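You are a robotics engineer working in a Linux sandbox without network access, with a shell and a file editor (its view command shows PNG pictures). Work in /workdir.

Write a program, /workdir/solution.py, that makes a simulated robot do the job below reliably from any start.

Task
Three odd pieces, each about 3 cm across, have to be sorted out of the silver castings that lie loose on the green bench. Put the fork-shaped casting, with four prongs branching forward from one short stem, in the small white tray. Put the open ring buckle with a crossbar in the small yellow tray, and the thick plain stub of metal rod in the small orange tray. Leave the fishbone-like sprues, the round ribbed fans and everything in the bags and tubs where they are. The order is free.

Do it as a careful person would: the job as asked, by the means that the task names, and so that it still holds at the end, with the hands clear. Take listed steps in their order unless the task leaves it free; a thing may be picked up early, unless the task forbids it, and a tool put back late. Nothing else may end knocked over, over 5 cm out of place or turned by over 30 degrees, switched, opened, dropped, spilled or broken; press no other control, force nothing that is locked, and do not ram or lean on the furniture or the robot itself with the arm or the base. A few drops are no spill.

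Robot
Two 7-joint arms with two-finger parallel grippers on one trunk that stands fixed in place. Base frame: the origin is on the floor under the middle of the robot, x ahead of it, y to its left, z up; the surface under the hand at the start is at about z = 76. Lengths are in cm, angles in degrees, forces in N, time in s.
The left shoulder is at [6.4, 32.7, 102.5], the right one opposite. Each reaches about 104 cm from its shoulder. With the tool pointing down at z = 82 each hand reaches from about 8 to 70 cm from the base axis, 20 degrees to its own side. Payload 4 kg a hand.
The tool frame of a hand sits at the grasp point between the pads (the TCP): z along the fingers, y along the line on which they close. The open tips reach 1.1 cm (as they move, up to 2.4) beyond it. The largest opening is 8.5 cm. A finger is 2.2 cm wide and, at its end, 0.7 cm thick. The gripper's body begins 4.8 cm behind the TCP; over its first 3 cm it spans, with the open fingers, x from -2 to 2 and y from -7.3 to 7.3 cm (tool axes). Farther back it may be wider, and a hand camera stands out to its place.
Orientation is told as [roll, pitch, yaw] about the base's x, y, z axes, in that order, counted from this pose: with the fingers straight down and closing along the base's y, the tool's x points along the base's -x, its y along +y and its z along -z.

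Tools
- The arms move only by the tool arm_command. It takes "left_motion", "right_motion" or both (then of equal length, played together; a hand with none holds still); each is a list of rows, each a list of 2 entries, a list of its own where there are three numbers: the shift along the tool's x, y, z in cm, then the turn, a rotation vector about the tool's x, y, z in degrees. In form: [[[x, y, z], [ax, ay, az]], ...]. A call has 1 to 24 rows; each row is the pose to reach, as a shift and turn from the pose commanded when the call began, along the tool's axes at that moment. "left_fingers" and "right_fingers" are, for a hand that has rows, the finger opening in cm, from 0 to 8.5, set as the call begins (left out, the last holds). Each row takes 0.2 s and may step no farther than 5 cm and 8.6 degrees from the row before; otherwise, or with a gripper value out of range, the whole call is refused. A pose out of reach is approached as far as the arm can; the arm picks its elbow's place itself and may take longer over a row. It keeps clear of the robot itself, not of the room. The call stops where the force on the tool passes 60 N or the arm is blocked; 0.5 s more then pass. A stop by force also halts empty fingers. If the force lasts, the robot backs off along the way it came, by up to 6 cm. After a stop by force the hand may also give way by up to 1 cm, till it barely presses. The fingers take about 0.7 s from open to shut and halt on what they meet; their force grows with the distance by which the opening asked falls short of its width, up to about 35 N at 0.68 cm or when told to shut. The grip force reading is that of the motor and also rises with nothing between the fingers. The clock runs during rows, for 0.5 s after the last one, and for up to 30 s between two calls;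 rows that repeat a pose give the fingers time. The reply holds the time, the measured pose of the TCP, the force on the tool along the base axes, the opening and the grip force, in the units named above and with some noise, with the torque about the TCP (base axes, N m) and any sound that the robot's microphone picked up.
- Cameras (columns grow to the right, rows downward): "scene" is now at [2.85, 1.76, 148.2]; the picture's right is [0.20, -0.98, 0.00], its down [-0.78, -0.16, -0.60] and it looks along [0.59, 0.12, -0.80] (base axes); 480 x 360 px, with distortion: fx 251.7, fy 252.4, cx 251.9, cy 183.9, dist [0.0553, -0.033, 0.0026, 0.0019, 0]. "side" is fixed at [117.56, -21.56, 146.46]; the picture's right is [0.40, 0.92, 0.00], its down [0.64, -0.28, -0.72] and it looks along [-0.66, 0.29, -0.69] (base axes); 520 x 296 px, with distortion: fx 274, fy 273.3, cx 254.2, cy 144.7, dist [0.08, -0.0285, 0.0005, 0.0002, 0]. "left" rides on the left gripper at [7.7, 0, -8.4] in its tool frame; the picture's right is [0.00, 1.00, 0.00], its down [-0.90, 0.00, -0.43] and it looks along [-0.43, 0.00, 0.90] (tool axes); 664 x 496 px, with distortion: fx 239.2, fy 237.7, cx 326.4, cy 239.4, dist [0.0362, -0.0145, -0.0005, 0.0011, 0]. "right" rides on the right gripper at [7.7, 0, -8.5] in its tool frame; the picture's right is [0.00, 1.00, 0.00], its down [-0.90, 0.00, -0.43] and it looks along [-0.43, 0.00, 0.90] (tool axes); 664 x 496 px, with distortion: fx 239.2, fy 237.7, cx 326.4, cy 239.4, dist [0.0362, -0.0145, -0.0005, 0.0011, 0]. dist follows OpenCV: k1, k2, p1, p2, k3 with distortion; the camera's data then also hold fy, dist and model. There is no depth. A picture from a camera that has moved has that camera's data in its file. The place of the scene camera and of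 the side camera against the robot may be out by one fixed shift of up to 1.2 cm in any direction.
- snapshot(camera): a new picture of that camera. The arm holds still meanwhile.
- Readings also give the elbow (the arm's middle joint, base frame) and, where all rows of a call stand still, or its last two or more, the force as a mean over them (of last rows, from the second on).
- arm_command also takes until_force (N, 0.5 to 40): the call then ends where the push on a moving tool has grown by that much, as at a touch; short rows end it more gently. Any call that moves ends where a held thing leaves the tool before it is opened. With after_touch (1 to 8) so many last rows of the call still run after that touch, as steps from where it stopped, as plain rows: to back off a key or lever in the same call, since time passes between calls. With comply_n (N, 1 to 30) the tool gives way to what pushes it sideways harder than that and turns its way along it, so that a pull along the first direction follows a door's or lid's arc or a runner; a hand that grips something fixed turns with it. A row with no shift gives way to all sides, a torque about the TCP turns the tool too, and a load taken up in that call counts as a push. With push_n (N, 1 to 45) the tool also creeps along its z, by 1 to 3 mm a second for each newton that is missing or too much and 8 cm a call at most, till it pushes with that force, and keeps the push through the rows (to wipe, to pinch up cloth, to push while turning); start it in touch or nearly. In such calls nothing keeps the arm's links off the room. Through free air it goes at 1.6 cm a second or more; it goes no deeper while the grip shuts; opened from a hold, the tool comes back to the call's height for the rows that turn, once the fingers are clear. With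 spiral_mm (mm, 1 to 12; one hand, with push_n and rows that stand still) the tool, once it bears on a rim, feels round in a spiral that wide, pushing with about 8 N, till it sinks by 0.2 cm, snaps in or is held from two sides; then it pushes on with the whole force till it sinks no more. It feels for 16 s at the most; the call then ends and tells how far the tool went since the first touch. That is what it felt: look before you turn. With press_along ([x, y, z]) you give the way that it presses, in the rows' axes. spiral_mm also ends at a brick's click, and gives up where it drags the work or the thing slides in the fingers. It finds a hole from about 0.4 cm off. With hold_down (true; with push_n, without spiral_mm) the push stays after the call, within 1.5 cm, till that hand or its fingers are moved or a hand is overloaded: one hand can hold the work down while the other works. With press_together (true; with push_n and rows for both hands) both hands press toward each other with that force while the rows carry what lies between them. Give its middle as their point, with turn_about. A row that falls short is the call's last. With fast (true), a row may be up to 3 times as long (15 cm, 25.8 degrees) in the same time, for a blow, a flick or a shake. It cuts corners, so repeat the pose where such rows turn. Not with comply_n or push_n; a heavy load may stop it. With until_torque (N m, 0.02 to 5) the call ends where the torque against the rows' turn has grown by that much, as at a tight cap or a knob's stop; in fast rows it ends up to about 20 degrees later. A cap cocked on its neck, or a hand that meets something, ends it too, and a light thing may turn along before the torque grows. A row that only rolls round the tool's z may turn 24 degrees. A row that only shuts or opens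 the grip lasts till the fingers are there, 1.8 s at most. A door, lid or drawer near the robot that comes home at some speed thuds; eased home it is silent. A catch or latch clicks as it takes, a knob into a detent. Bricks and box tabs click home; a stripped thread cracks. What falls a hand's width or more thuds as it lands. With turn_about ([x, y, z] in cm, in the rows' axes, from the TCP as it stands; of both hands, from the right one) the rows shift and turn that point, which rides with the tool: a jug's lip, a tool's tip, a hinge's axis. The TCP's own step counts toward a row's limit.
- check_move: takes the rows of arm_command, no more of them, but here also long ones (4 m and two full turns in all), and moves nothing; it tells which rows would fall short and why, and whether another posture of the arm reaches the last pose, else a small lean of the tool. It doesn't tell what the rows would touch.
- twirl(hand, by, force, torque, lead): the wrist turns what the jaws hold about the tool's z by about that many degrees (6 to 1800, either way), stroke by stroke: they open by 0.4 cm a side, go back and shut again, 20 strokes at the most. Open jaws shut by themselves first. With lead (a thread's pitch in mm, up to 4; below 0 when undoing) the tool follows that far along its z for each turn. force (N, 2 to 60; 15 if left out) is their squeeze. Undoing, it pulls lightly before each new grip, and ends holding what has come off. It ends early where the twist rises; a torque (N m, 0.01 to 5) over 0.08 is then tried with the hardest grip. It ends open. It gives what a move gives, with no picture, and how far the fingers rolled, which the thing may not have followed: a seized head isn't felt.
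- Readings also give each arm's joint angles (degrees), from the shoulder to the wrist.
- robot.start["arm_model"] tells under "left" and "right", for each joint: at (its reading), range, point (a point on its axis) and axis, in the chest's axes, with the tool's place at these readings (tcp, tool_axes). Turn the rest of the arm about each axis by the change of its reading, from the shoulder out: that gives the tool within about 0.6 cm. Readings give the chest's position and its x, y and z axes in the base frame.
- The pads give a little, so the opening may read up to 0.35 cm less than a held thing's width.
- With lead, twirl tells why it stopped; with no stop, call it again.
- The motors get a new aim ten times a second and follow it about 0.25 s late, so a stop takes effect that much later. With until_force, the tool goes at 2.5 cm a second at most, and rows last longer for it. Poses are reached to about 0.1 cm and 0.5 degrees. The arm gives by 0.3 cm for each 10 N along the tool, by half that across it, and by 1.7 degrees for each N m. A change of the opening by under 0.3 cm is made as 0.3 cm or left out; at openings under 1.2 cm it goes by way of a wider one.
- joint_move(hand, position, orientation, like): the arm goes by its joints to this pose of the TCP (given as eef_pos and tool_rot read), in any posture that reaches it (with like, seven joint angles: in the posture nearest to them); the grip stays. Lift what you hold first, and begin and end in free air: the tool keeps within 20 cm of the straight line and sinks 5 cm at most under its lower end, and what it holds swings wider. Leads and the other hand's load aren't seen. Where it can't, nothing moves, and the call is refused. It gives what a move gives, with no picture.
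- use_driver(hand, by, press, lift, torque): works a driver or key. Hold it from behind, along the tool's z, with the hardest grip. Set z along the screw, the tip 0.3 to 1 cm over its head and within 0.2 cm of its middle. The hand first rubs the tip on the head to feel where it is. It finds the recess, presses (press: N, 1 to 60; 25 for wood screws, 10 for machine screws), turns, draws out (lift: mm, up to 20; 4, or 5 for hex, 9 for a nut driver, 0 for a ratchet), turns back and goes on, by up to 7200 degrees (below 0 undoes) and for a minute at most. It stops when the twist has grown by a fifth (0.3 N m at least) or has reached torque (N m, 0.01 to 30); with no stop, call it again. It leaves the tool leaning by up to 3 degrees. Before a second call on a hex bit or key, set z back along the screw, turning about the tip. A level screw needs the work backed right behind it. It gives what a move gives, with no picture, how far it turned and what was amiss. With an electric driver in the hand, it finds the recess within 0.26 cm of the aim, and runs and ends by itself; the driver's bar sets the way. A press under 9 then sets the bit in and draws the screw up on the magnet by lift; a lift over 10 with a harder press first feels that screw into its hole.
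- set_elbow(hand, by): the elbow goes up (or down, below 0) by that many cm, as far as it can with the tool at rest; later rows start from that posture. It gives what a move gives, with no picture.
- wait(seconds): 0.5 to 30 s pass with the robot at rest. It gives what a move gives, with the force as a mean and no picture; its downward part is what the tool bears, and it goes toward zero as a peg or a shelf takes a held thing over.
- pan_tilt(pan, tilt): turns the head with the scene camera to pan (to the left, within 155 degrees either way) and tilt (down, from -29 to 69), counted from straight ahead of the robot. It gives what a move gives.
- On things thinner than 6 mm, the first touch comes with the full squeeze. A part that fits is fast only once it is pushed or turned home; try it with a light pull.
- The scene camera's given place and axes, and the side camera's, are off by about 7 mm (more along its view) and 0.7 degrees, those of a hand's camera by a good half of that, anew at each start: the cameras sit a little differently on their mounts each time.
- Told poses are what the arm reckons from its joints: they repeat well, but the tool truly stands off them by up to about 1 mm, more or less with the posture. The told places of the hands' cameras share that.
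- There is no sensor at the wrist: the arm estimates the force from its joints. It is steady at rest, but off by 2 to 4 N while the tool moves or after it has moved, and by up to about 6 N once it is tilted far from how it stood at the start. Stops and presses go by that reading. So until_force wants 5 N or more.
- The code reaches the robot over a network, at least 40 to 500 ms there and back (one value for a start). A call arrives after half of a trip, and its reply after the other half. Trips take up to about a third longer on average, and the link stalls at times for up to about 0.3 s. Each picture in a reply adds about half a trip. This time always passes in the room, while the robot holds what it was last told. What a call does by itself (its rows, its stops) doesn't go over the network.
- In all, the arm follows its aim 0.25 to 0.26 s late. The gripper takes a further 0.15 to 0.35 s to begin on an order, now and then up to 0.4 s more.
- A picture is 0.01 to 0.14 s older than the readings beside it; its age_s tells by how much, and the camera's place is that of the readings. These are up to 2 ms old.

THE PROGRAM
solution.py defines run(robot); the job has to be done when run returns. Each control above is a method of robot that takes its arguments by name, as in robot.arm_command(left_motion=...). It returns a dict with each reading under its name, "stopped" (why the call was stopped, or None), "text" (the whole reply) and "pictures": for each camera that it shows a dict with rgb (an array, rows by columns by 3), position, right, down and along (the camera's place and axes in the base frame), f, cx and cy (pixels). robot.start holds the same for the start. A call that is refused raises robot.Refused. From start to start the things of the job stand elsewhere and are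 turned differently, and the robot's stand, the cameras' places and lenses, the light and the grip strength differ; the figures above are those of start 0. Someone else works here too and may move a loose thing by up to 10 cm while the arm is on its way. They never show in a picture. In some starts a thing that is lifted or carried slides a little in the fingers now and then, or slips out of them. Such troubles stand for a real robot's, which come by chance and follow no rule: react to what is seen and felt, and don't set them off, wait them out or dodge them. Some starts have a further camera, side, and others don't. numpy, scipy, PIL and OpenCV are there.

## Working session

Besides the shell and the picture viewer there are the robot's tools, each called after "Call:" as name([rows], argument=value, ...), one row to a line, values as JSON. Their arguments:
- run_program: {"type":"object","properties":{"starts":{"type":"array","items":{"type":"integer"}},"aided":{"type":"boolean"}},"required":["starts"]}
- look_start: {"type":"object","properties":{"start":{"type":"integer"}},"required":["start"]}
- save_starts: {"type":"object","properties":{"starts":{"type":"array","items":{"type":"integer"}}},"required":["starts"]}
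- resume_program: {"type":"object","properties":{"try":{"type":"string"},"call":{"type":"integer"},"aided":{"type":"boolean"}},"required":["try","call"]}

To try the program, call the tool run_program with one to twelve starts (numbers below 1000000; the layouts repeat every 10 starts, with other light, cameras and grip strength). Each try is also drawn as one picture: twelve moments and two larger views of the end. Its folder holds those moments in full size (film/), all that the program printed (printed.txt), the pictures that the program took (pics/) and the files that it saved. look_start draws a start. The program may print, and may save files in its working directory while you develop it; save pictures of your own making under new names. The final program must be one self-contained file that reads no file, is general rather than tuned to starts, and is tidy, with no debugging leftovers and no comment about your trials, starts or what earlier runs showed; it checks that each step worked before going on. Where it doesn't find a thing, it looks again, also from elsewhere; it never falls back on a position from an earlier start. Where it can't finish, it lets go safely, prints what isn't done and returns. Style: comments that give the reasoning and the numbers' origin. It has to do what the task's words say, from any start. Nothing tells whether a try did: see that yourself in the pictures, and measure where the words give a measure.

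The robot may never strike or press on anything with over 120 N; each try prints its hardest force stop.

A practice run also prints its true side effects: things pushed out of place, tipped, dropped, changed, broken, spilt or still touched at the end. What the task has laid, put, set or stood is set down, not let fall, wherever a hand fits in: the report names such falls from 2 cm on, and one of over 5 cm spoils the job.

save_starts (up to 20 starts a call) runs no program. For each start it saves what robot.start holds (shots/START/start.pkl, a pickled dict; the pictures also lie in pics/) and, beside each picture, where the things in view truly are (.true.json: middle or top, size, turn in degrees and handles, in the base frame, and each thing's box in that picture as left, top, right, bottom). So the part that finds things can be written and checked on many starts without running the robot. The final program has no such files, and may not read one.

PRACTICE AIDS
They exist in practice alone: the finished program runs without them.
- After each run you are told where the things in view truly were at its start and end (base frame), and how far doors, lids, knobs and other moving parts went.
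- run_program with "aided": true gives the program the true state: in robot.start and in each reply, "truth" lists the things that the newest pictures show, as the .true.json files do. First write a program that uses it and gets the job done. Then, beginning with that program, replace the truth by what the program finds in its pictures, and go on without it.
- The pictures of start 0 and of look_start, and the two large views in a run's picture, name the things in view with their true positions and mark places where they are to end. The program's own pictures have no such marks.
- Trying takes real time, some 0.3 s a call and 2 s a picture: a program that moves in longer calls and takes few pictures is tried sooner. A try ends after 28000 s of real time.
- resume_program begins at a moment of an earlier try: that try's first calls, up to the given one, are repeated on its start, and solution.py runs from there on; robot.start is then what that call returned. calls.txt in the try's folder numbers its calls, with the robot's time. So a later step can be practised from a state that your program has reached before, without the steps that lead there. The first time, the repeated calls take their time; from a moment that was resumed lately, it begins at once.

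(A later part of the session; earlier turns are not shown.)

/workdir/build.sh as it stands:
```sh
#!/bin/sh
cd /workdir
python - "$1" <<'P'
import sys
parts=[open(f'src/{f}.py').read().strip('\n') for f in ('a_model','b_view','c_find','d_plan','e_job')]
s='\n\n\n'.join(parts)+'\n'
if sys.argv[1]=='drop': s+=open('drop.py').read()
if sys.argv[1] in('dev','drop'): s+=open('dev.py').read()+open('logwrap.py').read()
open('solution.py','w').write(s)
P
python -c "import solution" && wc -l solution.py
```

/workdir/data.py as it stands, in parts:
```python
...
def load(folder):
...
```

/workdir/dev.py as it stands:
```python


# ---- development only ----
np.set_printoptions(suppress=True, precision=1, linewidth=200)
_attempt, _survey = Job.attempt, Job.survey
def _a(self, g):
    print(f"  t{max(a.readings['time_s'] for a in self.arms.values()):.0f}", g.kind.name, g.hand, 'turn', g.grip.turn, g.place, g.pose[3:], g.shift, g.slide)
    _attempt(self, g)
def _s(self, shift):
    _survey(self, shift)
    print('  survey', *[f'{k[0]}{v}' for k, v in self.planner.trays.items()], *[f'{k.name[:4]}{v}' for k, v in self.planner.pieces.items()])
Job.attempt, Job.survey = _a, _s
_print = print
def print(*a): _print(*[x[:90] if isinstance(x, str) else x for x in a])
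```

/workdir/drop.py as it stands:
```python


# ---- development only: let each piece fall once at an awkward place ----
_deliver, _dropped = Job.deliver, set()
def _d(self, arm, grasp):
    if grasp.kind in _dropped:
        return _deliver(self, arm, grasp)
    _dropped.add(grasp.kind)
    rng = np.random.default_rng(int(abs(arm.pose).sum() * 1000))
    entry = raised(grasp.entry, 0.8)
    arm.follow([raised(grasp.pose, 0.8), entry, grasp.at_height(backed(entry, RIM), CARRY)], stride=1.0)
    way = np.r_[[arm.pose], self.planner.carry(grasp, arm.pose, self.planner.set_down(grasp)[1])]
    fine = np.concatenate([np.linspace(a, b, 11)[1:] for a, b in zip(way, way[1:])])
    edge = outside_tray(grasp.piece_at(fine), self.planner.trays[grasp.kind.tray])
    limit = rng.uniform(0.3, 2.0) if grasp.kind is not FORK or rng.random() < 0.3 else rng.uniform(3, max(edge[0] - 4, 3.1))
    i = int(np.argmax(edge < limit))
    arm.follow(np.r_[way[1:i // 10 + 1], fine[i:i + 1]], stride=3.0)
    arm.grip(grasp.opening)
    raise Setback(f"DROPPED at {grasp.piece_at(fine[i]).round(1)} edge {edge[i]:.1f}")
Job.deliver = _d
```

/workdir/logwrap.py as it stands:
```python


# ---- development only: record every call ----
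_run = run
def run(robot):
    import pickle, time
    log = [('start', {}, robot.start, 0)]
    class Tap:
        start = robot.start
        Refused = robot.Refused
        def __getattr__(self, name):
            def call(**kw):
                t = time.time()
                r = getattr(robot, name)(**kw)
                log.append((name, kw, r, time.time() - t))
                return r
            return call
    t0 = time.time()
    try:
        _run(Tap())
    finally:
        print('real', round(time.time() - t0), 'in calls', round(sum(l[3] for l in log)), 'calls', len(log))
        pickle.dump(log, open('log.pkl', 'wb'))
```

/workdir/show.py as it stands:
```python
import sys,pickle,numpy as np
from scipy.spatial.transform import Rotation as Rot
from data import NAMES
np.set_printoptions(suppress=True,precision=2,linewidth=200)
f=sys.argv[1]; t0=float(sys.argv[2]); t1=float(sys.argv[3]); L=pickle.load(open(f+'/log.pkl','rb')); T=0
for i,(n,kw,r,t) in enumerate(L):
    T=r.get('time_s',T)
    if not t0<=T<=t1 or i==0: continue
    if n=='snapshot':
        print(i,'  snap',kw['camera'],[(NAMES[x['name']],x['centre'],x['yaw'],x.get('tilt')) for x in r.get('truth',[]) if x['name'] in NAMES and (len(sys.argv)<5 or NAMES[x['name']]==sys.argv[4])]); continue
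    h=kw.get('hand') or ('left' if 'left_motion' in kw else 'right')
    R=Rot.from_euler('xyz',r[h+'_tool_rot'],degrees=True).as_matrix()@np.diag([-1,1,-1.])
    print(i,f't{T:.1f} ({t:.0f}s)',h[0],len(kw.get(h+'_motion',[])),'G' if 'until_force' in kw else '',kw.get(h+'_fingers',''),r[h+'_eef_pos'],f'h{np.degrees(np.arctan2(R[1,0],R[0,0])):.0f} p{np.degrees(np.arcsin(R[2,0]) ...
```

```bash
cd /workdir && ./build.sh drop
```

```text
1151 solution.py
```

Call:
run_program(starts=[70,71,73,74,75,77,78,79], aided=true)

```text
start 70: the program ran to its end; ended at 438 s after 207 calls; force stops 0; side effects: none; picture: runs/014_start70/film.png
truly, at the start (base frame, cm): four-prong sprue middle [72.4, 15.4, 76.2], turned 174.0 degrees; sorting tray middle [47.0, 22.7, 77.6], turned 114.0 degrees; runner stub middle [75.5, 13.5, 76.3], turned -87.0 degrees; sorting tray middle [84.0, -8.0, 77.6], turned 0.0 degrees; ring buckle middle [74.3, 3.2, 76.2], turned -94.0 degrees; sorting tray middle [84.4, 6.9, 77.6], turned -174.0 degrees; long stud sprue middle [51.7, -11.2, 77.7], turned -162.0 degrees; short hoop sprue middle [48.1, -7.4, 76.8], turned -175.0 degrees; bud sprue middle [45.1, -7.3, 76.5], turned 31.0 degrees; short hoop sprue middle [46.7, -4.0, 77.0], turned 46.0 degrees; hoop sprue middle [53.3, -12.6, 77.7], turned -30.0 degrees; hoop sprue middle [50.7, -14.1, 77.1], turned -97.0 degrees; short hoop sprue middle [45.2, -2.7, 77.1], turned -148.0 degrees; short hoop sprue middle [48.7, -13.1, 76.6], turned 12.0 degrees; hoop sprue middle [47.7, -6.3, 76.4], turned -66.0 degrees; short hoop sprue middle [48.8, -10.5, 76.2], turned -13.0 degrees
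truly, at the end (base frame, cm): four-prong sprue middle [46.8, 22.9, 76.4], turned 113.0 degrees; sorting tray middle [45.8, 22.5, 77.6], turned 109.0 degrees; runner stub middle [82.1, -8.0, 76.6], turned -165.0 degrees; sorting tray middle [84.0, -8.0, 77.6], turned 0.0 degrees; ring buckle middle [84.4, 6.7, 76.4], turned -169.0 degrees; sorting tray middle [84.4, 6.9, 77.6], turned -174.0 degrees; stud sprue middle [46.4, -36.5, 76.9], turned 62.0 degrees; stud sprue middle [46.4, -37.5, 76.6], turned -78.0 degrees; stud sprue middle [46.2, -37.3, 76.2], turned 123.0 degrees; stud sprue middle [45.1, -33.7, 76.9], turned -114.0 degrees; stud sprue middle [45.1, -34.4, 76.6], turned -78.0 degrees; stud sprue middle [45.7, -34.2, 76.2], turned -64.0 degrees; flat plastic pouch middle [49.1, -35.3, 76.9]; large fan pendant middle [55.9, 46.9, 78.8], turned -92.0 degrees; large fan pendant middle [56.0, 46.8, 78.4], turned 160.0 degrees; stud sprue middle [51.7, -35.8, 77.2], turned 160.0 degrees
  survey w[ 47.   22.5 114. ] y[84.5  7.   6. ] o[84. -8.  0.] rod [75.5 13.6 92. ] ring[ 74.4   3.2 268. ] fork[ 72.5  15.5 172. ]
  t47 ring buckle left turn 0 [ 74.4   3.2 268. ] [-2.  8.] 0 0.0
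ring buckle: DROPPED at [77.5  4.2 80.2] edge 0.7
  t103 ring buckle left turn 90 [ 73.5   4.2 197. ] [17.  6.] 0 0.0
ring buckle: set down in the yellow tray
  t136 fork left turn 0 [ 72.3  15.4 173. ] [-97. -16.] 0 0.0
fork: the left hand fell short of its pose
  t146 rod stub left turn 115 [75.4 13.4 94. ] [-61.   4.] 0 0.0
rod stub: DROPPED at [76.9 -5.1 80.7] edge 0.4
  t180 rod stub right turn 90 [73.8 -7.  39. ] [39. 10.] 0 0.0
rod stub: set down in the orange tray
  t219 fork right turn 0 [ 72.3  15.3 174. ] [84. 38.] 0 0.0
fork: DROPPED at [53.5 20.5 80. ] edge 0.6
  t258 fork right turn 0 [ 53.4  21.4 101. ] [11. 30.] 0 3.0
fork: the white tray is not where it was
  t300 fork right turn 0 [ 56.3  21.9 103. ] [13. 40.] 0 0.0
fork: the white tray is not where it was
  t338 fork left turn 0 [ 56.3  21.9 101. ] [11. 40.] 0 0.0
fork: set down in the white tray
  survey w[ 45.8  22.5 108. ] y[84.5  7.   6. ] o[84. -8.  0.] rod [82.2 -8.  15. ] ring[ 84.7   7.  189. ] fork[ 46.8  23.  114. ]
rod stub: is in the orange tray
ring buckle: is in the yellow tray
fork: is in the white tray
real 1693 in calls 1503 calls 208

start 71: the program ran to its end; ended at 412 s after 173 calls; force stops 0; side effects: none; picture: runs/014_start71/film.png
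truly, at the start (base frame, cm): four-prong sprue middle [69.7, -8.4, 76.2], turned -168.0 degrees; sorting tray middle [39.9, 20.7, 77.6], turned -66.0 degrees; runner stub middle [73.6, 13.1, 76.3], turned 95.0 degrees; sorting tray middle [79.0, -8.0, 77.6], turned 0.0 degrees; ring buckle middle [69.5, 4.9, 76.2], turned 175.0 degrees; sorting tray middle [81.0, 6.0, 77.6], turned -90.0 degrees; large fan pendant middle [58.4, 33.5, 79.1], turned -88.0 degrees; large fan pendant middle [58.8, 33.7, 78.7], turned 63.0 degrees; large fan pendant middle [58.5, 33.9, 78.4], turned 41.0 degrees; large fan pendant middle [62.3, 36.0, 80.2], turned 123.0 degrees; large fan pendant middle [58.2, 33.6, 78.0], turned 131.0 degrees; large fan pendant middle [50.8, 38.2, 78.0], turned 80.0 degrees; large fan pendant middle [58.5, 33.8, 77.6], turned -84.0 degrees; large fan pendant middle [50.9, 38.3, 77.7], turned -128.0 degrees; large fan pendant middle [58.4, 33.6, 77.3], turned 103.0 degrees; large fan pendant middle [50.9, 38.1, 77.3], turned -91.0 degrees
truly, at the end (base frame, cm): sorting tray middle [39.9, 20.7, 77.6], turned -66.0 degrees; runner stub middle [78.9, -7.0, 76.6], turned 80.0 degrees; sorting tray middle [79.0, -8.0, 77.6], turned 0.0 degrees; ring buckle middle [80.8, 6.1, 76.4], turned -21.0 degrees; sorting tray middle [81.1, 6.0, 77.6], turned -89.0 degrees; stud sprue middle [41.4, -36.5, 76.9], turned 62.0 degrees; stud sprue middle [41.4, -37.5, 76.6], turned -78.0 degrees; stud sprue middle [41.2, -37.3, 76.2], turned 123.0 degrees; large fan pendant middle [50.9, 46.9, 78.8], turned -92.0 degrees; stud sprue middle [40.1, -33.7, 76.9], turned -114.0 degrees; stud sprue middle [40.1, -34.4, 76.6], turned -78.0 degrees; flat plastic pouch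 middle [44.1, -35.3, 76.9]; large fan pendant middle [51.1, 46.8, 78.4], turned 160.0 degrees; stud sprue middle [40.7, -34.2, 76.2], turned -64.0 degrees; large fan pendant middle [51.0, 46.9, 78.0], turned -9.0 degrees; stud sprue middle [46.7, -35.8, 77.2], turned 160.0 degrees
  survey w[ 40.   20.8 114. ] y[81.  6. 90.] o[79. -8.  0.] rod [73.6 13.1 96. ] ring[ 69.6   4.9 176. ] fork[ 69.8  -8.4 193. ]
  t52 ring buckle left turn 0 [ 69.6   4.9 176. ] [-94.   0.] 0 0.0
ring buckle: the fingers closed on nothing
  t105 ring buckle right turn 0 [ 69.7  -2.2 201. ] [-69.   0.] 0 0.0
ring buckle: DROPPED at [75.6  3.1 80.4] edge 0.9
  t146 rod stub left turn 115 [73.6 13.2 96. ] [-59.   2.] 0 0.0
rod stub: DROPPED at [72.  -4.6 80.7] edge 0.5
  t192 rod stub right turn 90 [70.3 -6.4 56. ] [56. 28.] 0 -5.0
rod stub: set down in the orange tray
  t235 fork right turn 90 [ 70.   -8.7 191. ] [11.  0.] 0.35 0.0
fork: DROPPED at [69.   3.6 80.2] edge 20.9
  t273 fork left turn 0 [ 69.1   4.2 249. ] [-21.   0.] 0 0.0
fork: set down in the white tray
  t322 ring buckle left turn 90 [ 75.    1.1 176. ] [-4. 12.] 0 -1.5
ring buckle: set down in the yellow tray
  survey w[ 40.   20.8 114. ] y[81.2  6.  90. ] o[79. -8.  0.] rod [79. -7. 79.] ring[ 81.    6.2 161. ] fork[ 40.3  21.  274. ]
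rod stub: is in the orange tray
ring buckle: is in the yellow tray
fork: is in the white tray
real 990 in calls 795 calls 174

start 73: the program ran to its end; ended at 418 s after 174 calls; force stops 0; side effects: none; picture: runs/014_start73/film.png
truly, at the start (base frame, cm): four-prong sprue middle [72.5, 9.2, 76.2], turned -79.0 degrees; sorting tray middle [42.3, 17.8, 77.6], turned 11.0 degrees; runner stub middle [70.6, 0.2, 76.3], turned -18.0 degrees; sorting tray middle [79.0, -13.0, 77.6], turned 0.0 degrees; ring buckle middle [69.6, -4.3, 76.2], turned -171.0 degrees; sorting tray middle [81.0, 1.0, 77.6], turned -90.0 degrees; short hoop sprue middle [45.8, -21.5, 77.4], turned -51.0 degrees; long stud sprue middle [46.7, -16.2, 77.7], turned -162.0 degrees; hoop sprue middle [45.7, -19.1, 77.1], turned -97.0 degrees; hoop sprue middle [48.3, -17.6, 77.7], turned -30.0 degrees; short hoop sprue middle [43.7, -18.1, 76.6], turned 12.0 degrees; hoop sprue middle [44.5, -23.4, 76.5], turned -126.0 degrees; hoop sprue middle [47.6, -21.3, 76.7], turned -39.0 degrees; short hoop sprue middle [43.3, -22.7, 76.2], turned -120.0 degrees; long stud sprue middle [45.7, -19.2, 76.5], turned 111.0 degrees; short hoop sprue middle [43.8, -15.5, 76.2], turned -13.0 degrees
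truly, at the end (base frame, cm): sorting tray middle [42.3, 17.8, 77.6], turned 11.0 degrees; runner stub middle [78.8, -12.8, 76.6], turned -8.0 degrees; sorting tray middle [79.4, -13.6, 77.6], turned 2.0 degrees; ring buckle middle [80.4, 1.0, 76.4], turned -20.0 degrees; sorting tray middle [81.0, 1.0, 77.6], turned -90.0 degrees; stud sprue middle [41.4, -41.5, 76.9], turned 62.0 degrees; stud sprue middle [41.4, -42.5, 76.6], turned -78.0 degrees; stud sprue middle [40.1, -38.7, 76.9], turned -114.0 degrees; stud sprue middle [40.1, -39.4, 76.6], turned -78.0 degrees; stud sprue middle [41.2, -42.3, 76.2], turned 123.0 degrees; stud sprue middle [40.7, -39.2, 76.2], turned -64.0 degrees; flat plastic pouch middle [44.1, -40.3, 76.9]; stud sprue middle [46.7, -40.8, 77.2], turned 160.0 degrees; stud sprue middle [45.9, -38.2, 77.2], turned 25.0 degrees; large fan pendant middle [50.9, 42.0, 78.8], turned -92.0 degrees; stud sprue middle [46.2, -39.4, 76.8], turned -136.0 degrees
  survey w[42.5 17.8 12. ] y[81.2  1.  90. ] o[ 79.2 -13.    0. ] rod [ 70.8   0.3 163. ] ring[ 69.9  -4.2 191. ] fork[ 72.7   9.4 281. ]
  t51 rod stub right turn 90 [ 70.8   0.3 163. ] [-17.   6.] 0 0.0
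rod stub: DROPPED at [74.3 -7.2 80.5] edge 1.3
  t119 ring buckle left turn 0 [ 69.9  -4.2 191. ] [-79.  10.] 0 0.0
ring buckle: DROPPED at [76.3  0.4 80.2] edge 0.4
  t162 fork left turn 90 [ 72.5   9.2 281. ] [-79.   0.] 0 0.0
fork: DROPPED at [56.5 13.1 80.4] edge 5.5
  t201 fork left turn 90 [ 56.7  14.  251. ] [-109.  -20.] 0 0.0
fork: stopped in row 4 (left hand): the held thing left the tool; the commanded pose is no
  t237 ring buckle left turn 90 [ 74.1   1.2 139. ] [-41.  10.] 0 -1.5
ring buckle: set down in the yellow tray
  t273 rod stub right turn 65 [ 74.2  -7.  161. ] [-44.   8.] 0 -2.0
rod stub: set down in the orange tray
  t314 fork left turn 90 [56.  16.7 90. ] [-90. -24.] 0 0.0
fork: set down in the white tray
  survey w[42.2 17.8 12. ] y[81.2  1.  90. ] o[ 79.8 -13.5   0. ] rod [ 79.1 -12.8 173. ] ring[ 80.7   1.1 159. ] fork[42.3 17.7 86. ]
rod stub: is in the orange tray
ring buckle: is in the yellow tray
fork: is in the white tray
real 1413 in calls 1234 calls 175

start 74: the program ran to its end; ended at 483 s after 203 calls; force stops 0; side effects: none; picture: runs/014_start74/film.png
truly, at the start (base frame, cm): four-prong sprue middle [75.2, 3.4, 76.2], turned -5.0 degrees; sorting tray middle [46.8, 8.2, 77.6], turned 166.0 degrees; runner stub middle [73.5, -10.7, 76.3], turned 117.0 degrees; sorting tray middle [84.0, -18.0, 77.6], turned 0.0 degrees; ring buckle middle [74.3, -18.0, 76.2], turned 152.0 degrees; sorting tray middle [84.1, -2.6, 77.6], turned 71.0 degrees; short hoop sprue middle [50.8, -26.5, 77.4], turned -51.0 degrees; hoop sprue middle [49.5, -28.4, 76.5], turned -126.0 degrees; hoop sprue middle [53.5, -28.7, 76.5], turned -14.0 degrees; large fan pendant middle [55.8, 28.2, 78.0], turned 80.0 degrees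; hoop sprue middle [52.6, -26.3, 76.7], turned -39.0 degrees; hoop sprue middle [50.7, -24.1, 77.1], turned -97.0 degrees; short hoop sprue middle [48.3, -27.7, 76.2], turned -120.0 degrees; hoop sprue middle [53.3, -22.6, 77.7], turned -30.0 degrees; large fan pendant middle [55.9, 28.3, 77.7], turned -128.0 degrees; large fan pendant middle [55.9, 28.1, 77.3], turned -91.0 degrees
truly, at the end (base frame, cm): four-prong sprue middle [46.9, 8.0, 76.4], turned -4.0 degrees; sorting tray middle [46.8, 8.2, 77.6], turned 166.0 degrees; runner stub middle [82.3, -17.8, 76.6], turned 17.0 degrees; sorting tray middle [84.0, -18.0, 77.6], turned 0.0 degrees; ring buckle middle [83.8, -2.6, 76.4], turned -103.0 degrees; sorting tray middle [84.1, -2.6, 77.6], turned 71.0 degrees; stud sprue middle [45.1, -43.7, 76.9], turned -114.0 degrees; stud sprue middle [45.1, -44.4, 76.6], turned -78.0 degrees; stud sprue middle [46.4, -46.5, 76.9], turned 62.0 degrees; stud sprue middle [46.4, -47.5, 76.6], turned -78.0 degrees; stud sprue middle [45.7, -44.2, 76.2], turned -64.0 degrees; stud sprue middle [46.2, -47.3, 76.2], turned 123.0 degrees; flat plastic pouch middle [49.1, -45.3, 76.9]; stud sprue middle [50.9, -43.2, 77.2], turned 25.0 degrees; stud sprue middle [51.7, -45.8, 77.2], turned 160.0 degrees; stud sprue middle [51.2, -44.3, 76.8], turned -136.0 degrees
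  survey w[ 47.    8.2 165. ] y[84.  -2.5 72. ] o[ 84.  -17.8   0. ] rod [ 73.5 -10.5 118. ] ring[ 74.3 -18.  152. ] fork[75.2  3.5 -6. ]
  t54 rod stub right turn 90 [ 73.5 -10.5 118. ] [-62.   0.] 0 0.0
rod stub: DROPPED at [ 77.  -14.7  80.5] edge 0.5
  t131 ring buckle right turn 90 [ 74.4 -17.9 154. ] [-26.   4.] 0 0.0
ring buckle: stopped in row 3 (right hand): the force on the tool changed by as much as wa
  t158 fork right turn 0 [75.2  3.5 -4. ] [86. 30.] 0 0.0
fork: DROPPED at [56.2  7.6 80. ] edge 1.2
  t198 ring buckle right turn 90 [ 74.4 -17.9 156. ] [-24.   2.] 0 0.0
ring buckle: stopped in row 4 (right hand): the force on the tool changed by as much as wa
  t224 ring buckle left turn 90 [ 74.4 -17.9 154. ] [-26.  28.] 0 0.0
ring buckle: stopped in row 4 (left hand): the force on the tool changed by as much as was
  t257 ring buckle right turn 0 [ 74.4 -18.1 154. ] [-116.    0.] -0.7 0.0
ring buckle: DROPPED at [77.6 -6.1 80.4] edge 0.8
  t306 rod stub right turn 90 [ 75.  -15.9  17. ] [17. 10.] 0 0.0
rod stub: set down in the orange tray
  t340 ring buckle left turn 0 [ 76.2  -4.4 103. ] [13. 22.] 0 -1.0
ring buckle: set down in the yellow tray
  t379 fork left turn 90 [56.2  7.9 -6. ] [-6.  0.] -0.7 0.5
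fork: set down in the white tray
  survey w[ 47.    8.2 165. ] y[84.  -2.5 72. ] o[ 84.  -17.8   0. ] rod [ 82.3 -17.8  17. ] ring[84.  -2.5 80. ] fork[46.9  8.  -4. ]
rod stub: is in the orange tray
ring buckle: is in the yellow tray
fork: is in the white tray
real 1472 in calls 1274 calls 204

start 75: the program ran to its end; ended at 339 s after 165 calls; force stops 0; side effects: none; picture: runs/014_start75/film.png
truly, at the start (base frame, cm): four-prong sprue middle [67.7, 4.9, 76.2], turned -7.0 degrees; sorting tray middle [42.0, 13.2, 77.6], turned -102.0 degrees; runner stub middle [67.3, -4.0, 76.3], turned -92.0 degrees; sorting tray middle [79.0, -18.0, 77.6], turned 0.0 degrees; ring buckle middle [70.0, -12.0, 76.2], turned -90.0 degrees; sorting tray middle [77.7, -2.5, 77.6], turned -116.0 degrees; hoop sprue middle [48.3, -22.6, 77.7], turned -30.0 degrees; stud sprue middle [52.2, -18.9, 77.6], turned 101.0 degrees; long stud sprue middle [46.7, -21.2, 77.7], turned -162.0 degrees; bud sprue middle [50.4, -22.5, 76.9], turned 92.0 degrees; hoop sprue middle [52.7, -21.3, 76.9], turned -177.0 degrees; bud sprue middle [54.2, -22.9, 77.2], turned 149.0 degrees; short hoop sprue middle [53.9, -18.3, 77.1], turned 4.0 degrees; stud sprue middle [50.7, -17.7, 76.9], turned -1.0 degrees; hoop sprue middle [45.7, -24.1, 77.1], turned -97.0 degrees; short hoop sprue middle [45.8, -26.5, 77.4], turned -51.0 degrees
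truly, at the end (base frame, cm): four-prong sprue middle [42.8, 13.1, 76.4], turned 72.0 degrees; sorting tray middle [42.0, 13.2, 77.6], turned -102.0 degrees; runner stub middle [79.0, -18.1, 76.7], turned 180.0 degrees; sorting tray middle [79.0, -18.0, 77.6], turned 0.0 degrees; ring buckle middle [78.1, -2.5, 76.4], turned 20.0 degrees; sorting tray middle [77.7, -2.5, 77.6], turned -116.0 degrees; stud sprue middle [40.1, -43.7, 76.9], turned -114.0 degrees; stud sprue middle [41.4, -46.5, 76.9], turned 62.0 degrees; stud sprue middle [40.1, -44.4, 76.6], turned -78.0 degrees; stud sprue middle [41.4, -47.5, 76.6], turned -78.0 degrees; stud sprue middle [40.7, -44.2, 76.2], turned -64.0 degrees; stud sprue middle [41.2, -47.3, 76.2], turned 123.0 degrees; flat plastic pouch middle [44.1, -45.3, 76.9]; stud sprue middle [45.9, -43.2, 77.2], turned 25.0 degrees; stud sprue middle [46.7, -45.8, 77.2], turned 160.0 degrees; stud sprue middle [46.2, -44.4, 76.8], turned -136.0 degrees
  survey w[42.  13.2 78. ] y[77.5 -2.5 63. ] o[ 79. -18.   0.] rod [67.2 -4.  88. ] ring[ 70. -12. 270.] fork[67.6  5.  -8. ]
  t44 ring buckle right turn 0 [ 70. -12. 270.] [0. 8.] 0 0.0
ring buckle: DROPPED at [71.1 -8.4 80. ] edge 1.7
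  t103 rod stub right turn 90 [67.2 -3.9 88. ] [-92.  12.] 0 0.0
rod stub: DROPPED at [ 71.8 -15.1  80.2] edge 0.4
  t143 fork right turn 0 [67.6  5.  -6. ] [-96.  -6.] 0 0.0
fork: DROPPED at [51.1  5.2 80. ] edge 5.1
  t184 rod stub right turn 90 [ 69.2 -14.6   0. ] [0. 0.] 0 0.0
rod stub: it is not to be seen in its tray
  t224 fork right turn 0 [51.1  5.2 24. ] [-66.  -2.] 0 0.0
fork: set down in the white tray
  t257 ring buckle right turn 90 [ 71.3  -8.5 268. ] [-92.   0.] -0.7 0.0
ring buckle: set down in the yellow tray
  survey w[42.  13.2 78. ] y[77.8 -2.5 63. ] o[ 79. -18.   0.] rod [ 79.  -18.4   0. ] ring[78.2 -2.5 17. ] fork[42.8 13.  69. ]
rod stub: is in the orange tray
ring buckle: is in the yellow tray
fork: is in the white tray
real 1217 in calls 1038 calls 166

start 77: the program ran to its end; ended at 336 s after 155 calls; force stops 0; side effects: none; picture: runs/014_start77/film.png
truly, at the start (base frame, cm): four-prong sprue middle [63.4, 10.4, 76.2], turned -161.0 degrees; sorting tray middle [41.2, 15.9, 77.6], turned -6.0 degrees; runner stub middle [62.8, 0.0, 76.3], turned 83.0 degrees; sorting tray middle [74.0, -13.0, 77.6], turned 0.0 degrees; ring buckle middle [67.2, 8.7, 76.2], turned 69.0 degrees; sorting tray middle [73.8, 0.0, 77.6], turned 169.0 degrees; long stud sprue middle [41.7, -16.2, 77.7], turned -162.0 degrees; hoop sprue middle [43.3, -17.6, 77.7], turned -30.0 degrees; stud sprue middle [47.2, -13.9, 77.6], turned 101.0 degrees; large fan pendant middle [53.4, 28.5, 79.1], turned -88.0 degrees; large fan pendant middle [57.3, 31.0, 80.2], turned 123.0 degrees; large fan pendant middle [53.8, 28.7, 78.7], turned 63.0 degrees; stud sprue middle [45.7, -12.7, 76.9], turned -1.0 degrees; short hoop sprue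 middle [41.9, -10.9, 77.1], turned 99.0 degrees; stud sprue middle [42.6, -12.0, 76.7], turned -103.0 degrees; short hoop sprue middle [48.9, -13.3, 77.1], turned 4.0 degrees
truly, at the end (base frame, cm): sorting tray middle [41.2, 15.9, 77.6], turned -6.0 degrees; runner stub middle [74.0, -12.9, 76.6], turned -178.0 degrees; sorting tray middle [74.0, -13.0, 77.6], turned 0.0 degrees; ring buckle middle [78.5, 0.2, 76.4], turned -179.0 degrees; sorting tray middle [80.1, 0.1, 77.6], turned 171.0 degrees; stud sprue middle [36.4, -41.5, 76.9], turned 62.0 degrees; stud sprue middle [36.4, -42.5, 76.6], turned -78.0 degrees; large fan pendant middle [45.9, 41.9, 78.8], turned -92.0 degrees; stud sprue middle [35.1, -38.7, 76.9], turned -114.0 degrees; flat plastic pouch middle [39.1, -40.3, 76.9]; stud sprue middle [36.2, -42.3, 76.2], turned 123.0 degrees; stud sprue middle [35.1, -39.4, 76.6], turned -78.0 degrees; large fan pendant middle [46.0, 41.8, 78.4], turned 160.0 degrees; stud sprue middle [41.7, -40.8, 77.2], turned 160.0 degrees; stud sprue middle [40.9, -38.2, 77.2], turned 25.0 degrees; large fan pendant middle [46.0, 41.9, 78.0], turned -9.0 degrees
  survey w[ 41.2  15.8 174. ] y[ 73.8   0.  168. ] o[ 74. -13.   0.] rod [62.7  0.  84. ] ring[67.1  8.8 69. ] fork[ 63.4  10.5 199. ]
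  t45 rod stub right turn 0 [62.7  0.  84. ] [-6.  0.] 0 0.0
rod stub: DROPPED at [66.3 -9.8 80.2] edge 1.2
  t108 rod stub right turn 0 [66.  -9.6 86. ] [-4.  2.] 0 0.0
rod stub: set down in the orange tray
  t140 ring buckle left turn 90 [67.2  8.9 69. ] [-111.   -2.] 0 0.0
ring buckle: DROPPED at [71.7  0.3 80.4] edge 1.5
  t180 fork left turn 0 [ 63.2  10.4 197. ] [-73.   0.] -0.7 0.0
fork: DROPPED at [48.6 12.5 80.3] edge 1.1
  t211 fork left turn 90 [50.5 13.  21. ] [-159.   -6.] 0 0.0
fork: set down in the white tray
  t252 ring buckle left turn 90 [ 71.9  -0.1 163. ] [-17.   6.] 0 -1.5
ring buckle: set down in the yellow tray
  survey w[ 41.   15.8 174. ] y[ 80.    0.2 171. ] o[ 74.  -12.8   0. ] rod [ 73.9 -12.8   2. ] ring[ 78.6   0.4 180. ] fork[42.8 15.6 56. ]
rod stub: is in the orange tray
ring buckle: is in the yellow tray
fork: is in the white tray
real 1567 in calls 1399 calls 156

start 78: the program ran to its end; ended at 169 s after 56 calls; force stops 0; side effects: none; picture: runs/014_start78/film.png
truly, at the start (base frame, cm): four-prong sprue middle [73.1, -2.2, 76.2], turned -108.0 degrees; sorting tray middle [47.7, 15.3, 77.6], turned -84.0 degrees; runner stub middle [79.5, 9.3, 76.3], turned -92.0 degrees; sorting tray middle [84.0, -13.0, 77.6], turned 0.0 degrees; ring buckle middle [84.9, 9.5, 76.2], turned 55.0 degrees; sorting tray middle [85.9, -1.9, 77.6], turned -176.0 degrees; short hoop sprue middle [46.7, -9.0, 77.0], turned 46.0 degrees; short hoop sprue middle [45.2, -7.7, 77.1], turned -148.0 degrees; short hoop sprue middle [48.1, -12.4, 76.8], turned -175.0 degrees; long stud sprue middle [51.7, -16.2, 77.7], turned -162.0 degrees; bud sprue middle [45.1, -12.3, 76.5], turned 31.0 degrees; hoop sprue middle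 [47.7, -11.3, 76.4], turned -66.0 degrees; hoop sprue middle [45.7, -10.7, 76.2], turned -68.0 degrees; hoop sprue middle [53.3, -17.6, 77.7], turned -30.0 degrees; hoop sprue middle [49.9, -9.5, 76.7], turned -59.0 degrees; short hoop sprue middle [44.7, -6.0, 76.7], turned -158.0 degrees
truly, at the end (base frame, cm): four-prong sprue middle [67.8, 10.2, 76.2], turned -176.0 degrees; sorting tray middle [47.7, 15.3, 77.6], turned -84.0 degrees; runner stub middle [79.5, 9.3, 76.3], turned -92.0 degrees; sorting tray middle [84.0, -13.0, 77.6], turned 0.0 degrees; ring buckle middle [84.9, 9.5, 76.2], turned 55.0 degrees; sorting tray middle [85.9, -1.9, 77.6], turned -176.0 degrees; stud sprue middle [46.4, -41.5, 76.9], turned 62.0 degrees; stud sprue middle [45.1, -38.7, 76.9], turned -114.0 degrees; stud sprue middle [46.4, -42.5, 76.6], turned -78.0 degrees; stud sprue middle [45.1, -39.4, 76.6], turned -78.0 degrees; stud sprue middle [46.2, -42.3, 76.2], turned 123.0 degrees; stud sprue middle [45.7, -39.2, 76.2], turned -64.0 degrees; flat plastic pouch middle [49.1, -40.3, 76.9]; stud sprue middle [50.9, -38.2, 77.2], turned 25.0 degrees; stud sprue middle [51.7, -40.8, 77.2], turned 160.0 degrees; stud sprue middle [51.2, -39.4, 76.8], turned -136.0 degrees
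  survey w[47.5 15.2 96. ] y[86.  -1.8  0. ] o[ 84. -13.   0.] rod [79.4  9.3 88. ] ring[85.   9.7 56. ] fork[ 73.1  -2.1 251. ]
  t55 fork right turn 0 [ 73.1  -2.1 251. ] [-19.   8.] 0 0.0
fork: it does not lie as it did
  t108 fork right turn 0 [ 73.2  -9.9 274. ] [4. 0.] 0 0.0
fork: DROPPED at [67.8  9.9 80.4] edge 14.2
interrupted: the right hand fell short of its pose
interrupted: the right hand fell short of its pose
interrupted: the right hand fell short of its pose
interrupted: the right hand fell short of its pose
interrupted: the right hand fell short of its pose
rod stub: NOT DONE, is not seen in the orange tray
ring buckle: NOT DONE, is not seen in the yellow tray
fork: NOT DONE, is not seen in the white tray
real 465 in calls 317 calls 57

start 79: the program ran to its end; ended at 592 s after 246 calls; force stops 0; side effects: none; picture: runs/014_start79/film.png
truly, at the start (base frame, cm): four-prong sprue middle [76.1, 9.4, 76.2], turned 47.0 degrees; sorting tray middle [46.6, 14.1, 77.6], turned -95.0 degrees; runner stub middle [78.2, 6.7, 76.3], turned 4.0 degrees; sorting tray middle [84.0, -13.0, 77.6], turned 0.0 degrees; ring buckle middle [72.7, 0.4, 76.2], turned -103.0 degrees; sorting tray middle [86.0, 1.0, 77.6], turned -90.0 degrees; short hoop sprue middle [50.8, -21.5, 77.4], turned -51.0 degrees; hoop sprue middle [53.3, -17.6, 77.7], turned -30.0 degrees; long stud sprue middle [51.7, -16.2, 77.7], turned -162.0 degrees; hoop sprue middle [50.7, -19.1, 77.1], turned -97.0 degrees; hoop sprue middle [52.6, -21.3, 76.7], turned -39.0 degrees; hoop sprue middle [49.5, -23.4, 76.5], turned -126.0 degrees; short hoop sprue middle [48.7, -18.1, 76.6], turned 12.0 degrees; long stud sprue middle [50.7, -19.2, 76.5], turned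 111.0 degrees; hoop sprue middle [53.5, -23.7, 76.5], turned -14.0 degrees; large fan pendant middle [55.8, 33.2, 78.0], turned 80.0 degrees
truly, at the end (base frame, cm): four-prong sprue middle [49.2, 15.6, 76.4], turned 117.0 degrees; sorting tray middle [46.6, 14.1, 77.6], turned -95.0 degrees; runner stub middle [86.0, -12.9, 76.6], turned 4.0 degrees; sorting tray middle [86.1, -13.1, 77.6], turned -8.0 degrees; ring buckle middle [86.2, 1.1, 76.4], turned -18.0 degrees; sorting tray middle [86.0, 1.0, 77.6], turned -90.0 degrees; stud sprue middle [46.4, -41.5, 76.9], turned 62.0 degrees; stud sprue middle [45.1, -38.7, 76.9], turned -114.0 degrees; stud sprue middle [46.4, -42.5, 76.6], turned -78.0 degrees; stud sprue middle [45.1, -39.4, 76.6], turned -78.0 degrees; stud sprue middle [46.2, -42.3, 76.2], turned 123.0 degrees; stud sprue middle [45.7, -39.2, 76.2], turned -64.0 degrees; flat plastic pouch middle [49.1, -40.3, 76.9]; stud sprue middle [50.9, -38.2, 77.2], turned 25.0 degrees; stud sprue middle [51.7, -40.8, 77.2], turned 160.0 degrees; stud sprue middle [51.2, -39.4, 76.8], turned -136.0 degrees
  survey w[46.8 14.2 84. ] y[86.  1. 90.] o[ 84.  -12.8   0. ] rod [78.2  6.9  4. ] ring[ 72.8   0.5 257. ] fork[76.1  9.5 47. ]
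  t44 ring buckle left turn 0 [ 72.8   0.5 257. ] [-13.   8.] 0 0.0
ring buckle: the fingers closed on nothing
  t92 ring buckle left turn 0 [ 70.3   6.1 249. ] [-21.   0.] 0 0.0
ring buckle: DROPPED at [81.2  1.  80.5] edge 0.3
  t127 ring buckle left turn 90 [ 77.7  -2.4 165. ] [-15.  18.] 0 0.0
ring buckle: set down in the yellow tray
  t160 rod stub right turn 90 [78.4  6.8  4. ] [ 4. 24.] 0 0.0
rod stub: DROPPED at [78.9 -7.8 80.2] edge 0.4
  t208 fork left turn 0 [76.   9.6 47. ] [-43.   8.] 0 0.0
fork: DROPPED at [63.4 11.9 80.3] edge 11.4
  t256 fork left turn 0 [ 63.5  12.  143. ] [-127.  -22.] 0 0.0
fork: it slipped out of the fingers
  t299 rod stub right turn 90 [79.  -7.6  4. ] [ 4. 40.] 0 -3.5
rod stub: set down in the orange tray
  survey w[46.8 14.2 84. ] y[86.   1.2 90. ] o[ 86. -13. 171.] rod [ 86.  -12.8   4. ] ring[ 86.5   1.1 163. ]
  survey w[46.8 14.2 84. ] y[86.  1. 90.] o[ 86. -13. 171.] rod [ 86.  -12.8   4. ] ring[ 86.5   1.1 161. ]
  survey w[46.8 14.2 90. ] y[86.  1. 90.] o[ 86. -13. 171.] rod [ 86.1 -12.9   4. ] ring[ 86.5   1.2 163. ]
  survey w[46.8 14.2 84. ] y[86.  1. 90.] o[ 86. -13. 171.] rod [ 86.  -12.8   4. ] ring[ 86.6   1.1 165. ]
rod stub: is in the orange tray
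ring buckle: is in the yellow tray
fork: NOT DONE, is not seen in the white tray
real 1611 in calls 1368 calls 247
```

```bash
cd /workdir && python show.py runs/014_start78 125 175 fork; python - <<'P'
import pickle
for f,idx in (('runs/014_start78',None),('runs/014_start70',None)):
    L=pickle.load(open(f+'/log.pkl','rb')); n=0
    for i,(nm,kw,r,t) in enumerate(L):
        if 'out of reach' in r.get('text','') and n<3:
            n+=1; print(f,i,[l for l in r['text'].split('\n') if 'reach' in l or 'joint angles' in l or 'elbow' in l])
P
```

```text
41 t125.8 (3s) r 3 G  [73.22, -9.91, 78.34] h4 p0 F [-0.5, 0.1, 2.5] w 3.44 0.0 
42 t131.7 (17s) r 1  2.2 [73.33, -10.1, 78.41] h4 p0 F [-0.4, -2.0, 2.9] w 2.53 5.1 
43 t133.0 (6s) r 2   [73.33, -10.1, 78.41] h4 p0 F [-0.5, -2.1, 3.0] w 2.53 5.3 
44 t135.2 (8s) r 6   [73.01, -9.9, 81.99] h4 p-0 F [-0.2, -0.6, -0.9] w 2.53 4.9 
45 t148.4 (40s) r 24   [71.02, 4.23, 82.55] h-86 p-22 F [1.2, -0.5, -1.7] w 2.53 5.5 
46 t149.9 (6s) r 3   [67.8, 9.07, 82.6] h-87 p-22 F [1.3, -0.4, -0.8] w 2.53 4.9 
47 t151.4 (4s) r 1  3.4000000000000004 [67.79, 9.16, 82.52] h-87 p-22 F [1.3, -0.3, -1.1] w 3.4 0.0 
48 t152.5 (2s) r 1  3.4000000000000004 [67.8, 9.16, 82.52] h-87 p-22 F [1.2, -0.4, -1.1] w 3.4 0.1 
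49 t154.7 (4s) r 6   [68.09, 3.31, 97.07] h-87 p-22 F [0.9, -2.3, -2.1] w 3.4 0.1 
50 t156.8 (5s) r 18   [67.62, 2.98, 96.9] h-74 p-17 F [1.5, -0.1, -0.7] w 3.4 0.1 
51 t158.6 (4s) r 1  8.5 [67.62, 2.97, 96.92] h-74 p-17 F [1.5, -0.1, -0.8] w 8.51 0.1 
52 t159.8 (5s) r 22   [67.34, 2.83, 96.94] h-72 p-17 F [1.1, 0.0, -0.8] w 8.51 0.0 
53 t161.2 (4s) r 22   [66.78, 2.7, 97.03] h-68 p-16 F [1.2, -0.3, -0.3] w 8.51 0.1 
54 t162.4 (4s) r 22   [66.61, 2.6, 96.99] h-66 p-16 F [1.2, -0.3, -0.2] w 8.51 0.1 
55 t163.8 (4s) r 21   [66.14, 2.41, 96.98] h-63 p-16 F [1.4, -0.7, -0.4] w 8.51 0.1 
56 t168.4 (9s) r 15   [33.91, -45.98, 106.16] h45 p0 F [1.0, -0.2, -1.1] w 8.51 0.1 
runs/014_start78 50 ['left_joint angles: [25.3, -0.9, 50.4, 104.5, 0.7, 76.0, 70.1]', 'left_elbow: [6.2, 33.79, 144.61]', 'right_joint angles: [22.8, 70.3, -12.4, 2.1, -4.9, 104.4, -102.0]', 'right_elbow: [42.7, -18.11, 116.79]', 'right hand out of reach, approached as far as the arm can: row 3 (row 3: joint 4 at its end (1 is at the shoulder); short by 0.1 cm and 8.0 degrees)']
runs/014_start78 52 ['left_joint angles: [25.3, -0.9, 50.4, 104.5, 0.7, 76.0, 70.1]', 'left_elbow: [6.1, 33.78, 144.6]', 'right_joint angles: [22.9, 70.6, -12.5, 1.2, -5.0, 105.5, -99.9]', 'right_elbow: [42.71, -18.09, 116.6]', 'right hand out of reach, approached as far as the arm can: row 1 (row 1: joint 4 at its end (1 is at the shoulder); short by 0.3 cm and 5.0 degrees)']
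runs/014_start78 53 ['left_joint angles: [25.3, -0.9, 50.4, 104.5, 0.6, 76.0, 70.1]', 'left_elbow: [6.1, 33.78, 144.6]', 'right_joint angles: [23.0, 69.4, -12.3, 3.8, -4.7, 105.0, -96.3]', 'right_elbow: [42.41, -18.22, 117.42]', 'right hand out of reach, approached as far as the arm can: row 1 (row 1: joint 4 at its end (1 is at the shoulder); short by 0.2 cm and 4.0 degrees)']
runs/014_start70 59 ['left_joint angles: [19.1, 68.6, 27.5, 2.2, -29.0, 106.6, 32.2]', 'left_elbow: [43.31, 20.68, 117.6]', 'left hand out of reach, approached as far as the arm can: row 8 (row 8: joint 4 at its end (1 is at the shoulder); short by 0.7 cm and 7.0 degrees)', 'right_joint angles: [-42.6, 1.1, -18.0, 103.0, 0.5, 76.0, 69.5]', 'right_elbow: [6.09, -33.82, 144.6]']
```

```bash
cd /workdir && python show.py runs/014_start70 130 147 fork; python show.py runs/014_start70 280 300 fork; python show.py runs/014_start74 138 152 ring;  python show.py runs/014_start74 205 214 ring; python show.py runs/014_start79 275 300 fork
```

```text
54 t130.7 (7s) l 8 G  [83.75, 6.76, 79.05] h-5 p22 F [-0.1, -0.4, 0.9] w 1.73 16.1 
55 t132.1 (3s) l 1  2.52 [83.75, 6.78, 79.09] h-5 p22 F [-0.3, 0.1, 1.1] w 2.48 0.0 
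56 t133.7 (3s) l 4   [83.81, 6.81, 83.75] h-5 p22 F [-1.8, -2.0, 0.1] w 2.53 0.0 
57   snap left [('fork', [72.4, 15.4, 76.2], 174.0, 0)]
58 t136.1 (4s) l 6   [78.45, 7.29, 96.99] h-5 p22 F [-0.5, -1.1, -0.6] w 2.53 0.1 
59 t139.9 (10s) l 14   [72.55, 9.54, 96.89] h-51 p3 F [-1.1, -2.0, 2.0] w 2.53 0.0 
60 t141.2 (2s) l 1  3.4000000000000004 [72.55, 9.54, 96.87] h-51 p3 F [-1.7, -2.2, 0.9] w 3.4 0.0 
61 t144.0 (5s) l 6   [63.91, 6.1, 97.04] h-19 p25 F [0.1, -0.3, 2.1] w 3.4 0.0 
62   snap left [('fork', [72.4, 15.4, 76.2], 174.0, 0)]
63 t145.9 (3s) l 4   [67.98, 17.58, 97.0] h-19 p25 F [0.7, -1.5, 0.3] w 3.4 0.1 
64   snap left [('fork', [72.4, 15.4, 76.2], 174.0, 0)]
132 t282.3 (42s) r 8   [54.05, 21.44, 82.19] h11 p30 F [-1.6, -2.1, 1.1] w 2.6 17.6 
133 t285.0 (86s) r 5   [46.53, 22.66, 82.44] h23 p30 F [-1.0, -0.9, 0.4] w 2.6 18.3 
134   snap right [('fork', [46.8, 22.8, 80.1], 113.0, 180)]
135 t286.4 (37s) r 1   [46.6, 22.67, 82.59] h23 p30 F [-1.1, -0.7, 1.9] w 2.6 17.8 
136 t289.2 (30s) r 6   [55.9, 21.73, 82.54] h11 p30 F [-0.7, -0.7, 1.8] w 2.6 18.3 
137 t291.6 (57s) r 8 G  [55.9, 21.8, 78.65] h11 p30 F [-0.8, -0.6, 0.0] w 2.6 17.9 
138 t292.9 (31s) r 1  3.4000000000000004 [55.9, 21.79, 78.68] h11 p30 F [-0.8, -0.5, 0.2] w 3.4 0.1 
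139 t295.4 (23s) r 8   [45.34, 19.75, 97.07] h11 p30 F [-0.5, -0.3, 0.8] w 3.4 0.0 
140 t297.8 (4s) r 5   [55.67, 12.61, 96.89] h48 p25 F [-0.9, -0.5, 0.8] w 3.4 0.2 
141   snap right [('fork', [56.2, 21.9, 76.2], 101.0, 180)]
142 t299.7 (2s) r 4   [46.85, 20.66, 97.01] h48 p25 F [-0.2, -1.6, 0.0] w 3.4 0.0 
143   snap right [('fork', [56.2, 21.9, 76.2], 101.0, 180)]
48 t139.9 (11s) r 7   [72.26, -17.56, 97.03] h-26 p4 F [-1.5, 0.9, -0.3] w 1.68 0.1 
49 t141.4 (4s) r 1  4.5 [72.25, -17.56, 97.01] h-26 p4 F [-1.1, 0.2, 0.2] w 4.48 0.1 
50 t143.3 (4s) r 5   [74.14, -17.76, 82.9] h-26 p4 F [-0.7, 0.1, 0.8] w 4.48 0.1 
51   snap right [('ring', [74.3, -18.1, 76.2], 153.0, 0)]
52 t145.5 (3s) r 1  2.8 [74.2, -17.76, 82.84] h-26 p4 F [-1.1, -0.5, 0.6] w 2.8 0.1 
53 t148.1 (7s) r 6 G  [74.36, -17.99, 79.1] h-26 p4 F [-1.0, -0.2, 1.8] w 2.8 0.0 
54 t150.0 (6s) r 3 G  [74.54, -17.64, 79.07] h-26 p4 F [-2.9, -0.9, 2.2] w 2.8 0.0 row 3 (right hand): the force on the tool changed
55 t151.1 (3s) r 1  2.8 [74.56, -17.66, 79.07] h-26 p4 F [-1.9, -0.8, 1.9] w 2.8 0.1 
79 t205.2 (13s) r 9   [71.86, -17.8, 96.92] h-24 p2 F [-1.2, -0.4, -0.1] w 3.44 0.0 
80 t206.9 (4s) r 1  4.5 [71.89, -17.79, 96.9] h-24 p2 F [-1.5, 0.2, -0.1] w 4.51 0.1 
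81 t209.0 (4s) r 5   [74.19, -17.79, 82.86] h-24 p2 F [-1.2, 0.8, -0.9] w 4.51 0.0 
82   snap right [('ring', [74.3, -18.1, 76.2], 153.0, 0)]
83 t211.2 (4s) r 1  2.8 [74.2, -17.75, 82.9] h-24 p2 F [-0.9, 0.8, -0.8] w 2.83 0.1 
84 t213.8 (7s) r 6 G  [74.3, -17.91, 79.09] h-26 p2 F [-1.1, 0.1, 2.3] w 2.83 0.1 
123 t275.8 (3s) l 2   [63.35, 11.69, 78.62] h-129 p-22 F [-0.7, 2.0, 4.4] w 2.48 17.4 
124 t277.7 (13s) l 6   [62.53, 10.68, 82.24] h-129 p-22 F [1.6, 2.5, -0.5] w 2.48 20.7 
125 t282.6 (11s) l 10   [46.92, 14.48, 82.67] h-153 p-12 F [1.5, 1.9, -1.0] w 1.79 0.1 row 10 (left hand): the held thing left the tool;
126   snap left [('fork', [49.2, 15.6, 76.4], 117.0, 180)]
127 t284.5 (2s) l 1  3.4000000000000004 [46.92, 14.48, 82.68] h-153 p-12 F [1.7, 2.1, -0.9] w 3.39 0.0 
128 t286.5 (3s) l 6   [44.1, 13.08, 97.0] h-153 p-12 F [-0.3, 0.1, -2.6] w 3.39 0.1 
129 t291.1 (7s) l 18   [38.11, 11.88, 97.03] h-24 p25 F [0.6, 2.2, 0.0] w 3.39 0.0 
130   snap left [('fork', [49.2, 15.6, 76.4], 117.0, 180)]
131 t293.1 (3s) l 4   [43.09, 22.87, 97.03] h-24 p25 F [0.4, 1.1, -0.7] w 3.39 0.0 
132   snap left [('fork', [49.2, 15.6, 76.4], 117.0, 180)]
133 t297.3 (5s) l 2   [44.12, 15.64, 96.91] h-25 p25 F [0.1, 0.0, -0.8] w 3.39 0.1 
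134   snap left [('fork', [49.2, 15.6, 76.4], 117.0, 180)]
135 t298.9 (2s) l 3   [35.94, 19.47, 97.06] h-24 p25 F [0.9, 1.4, 0.9] w 3.39 0.0 
136   snap left [('fork', [49.2, 15.6, 76.4], 117.0, 180)]
```

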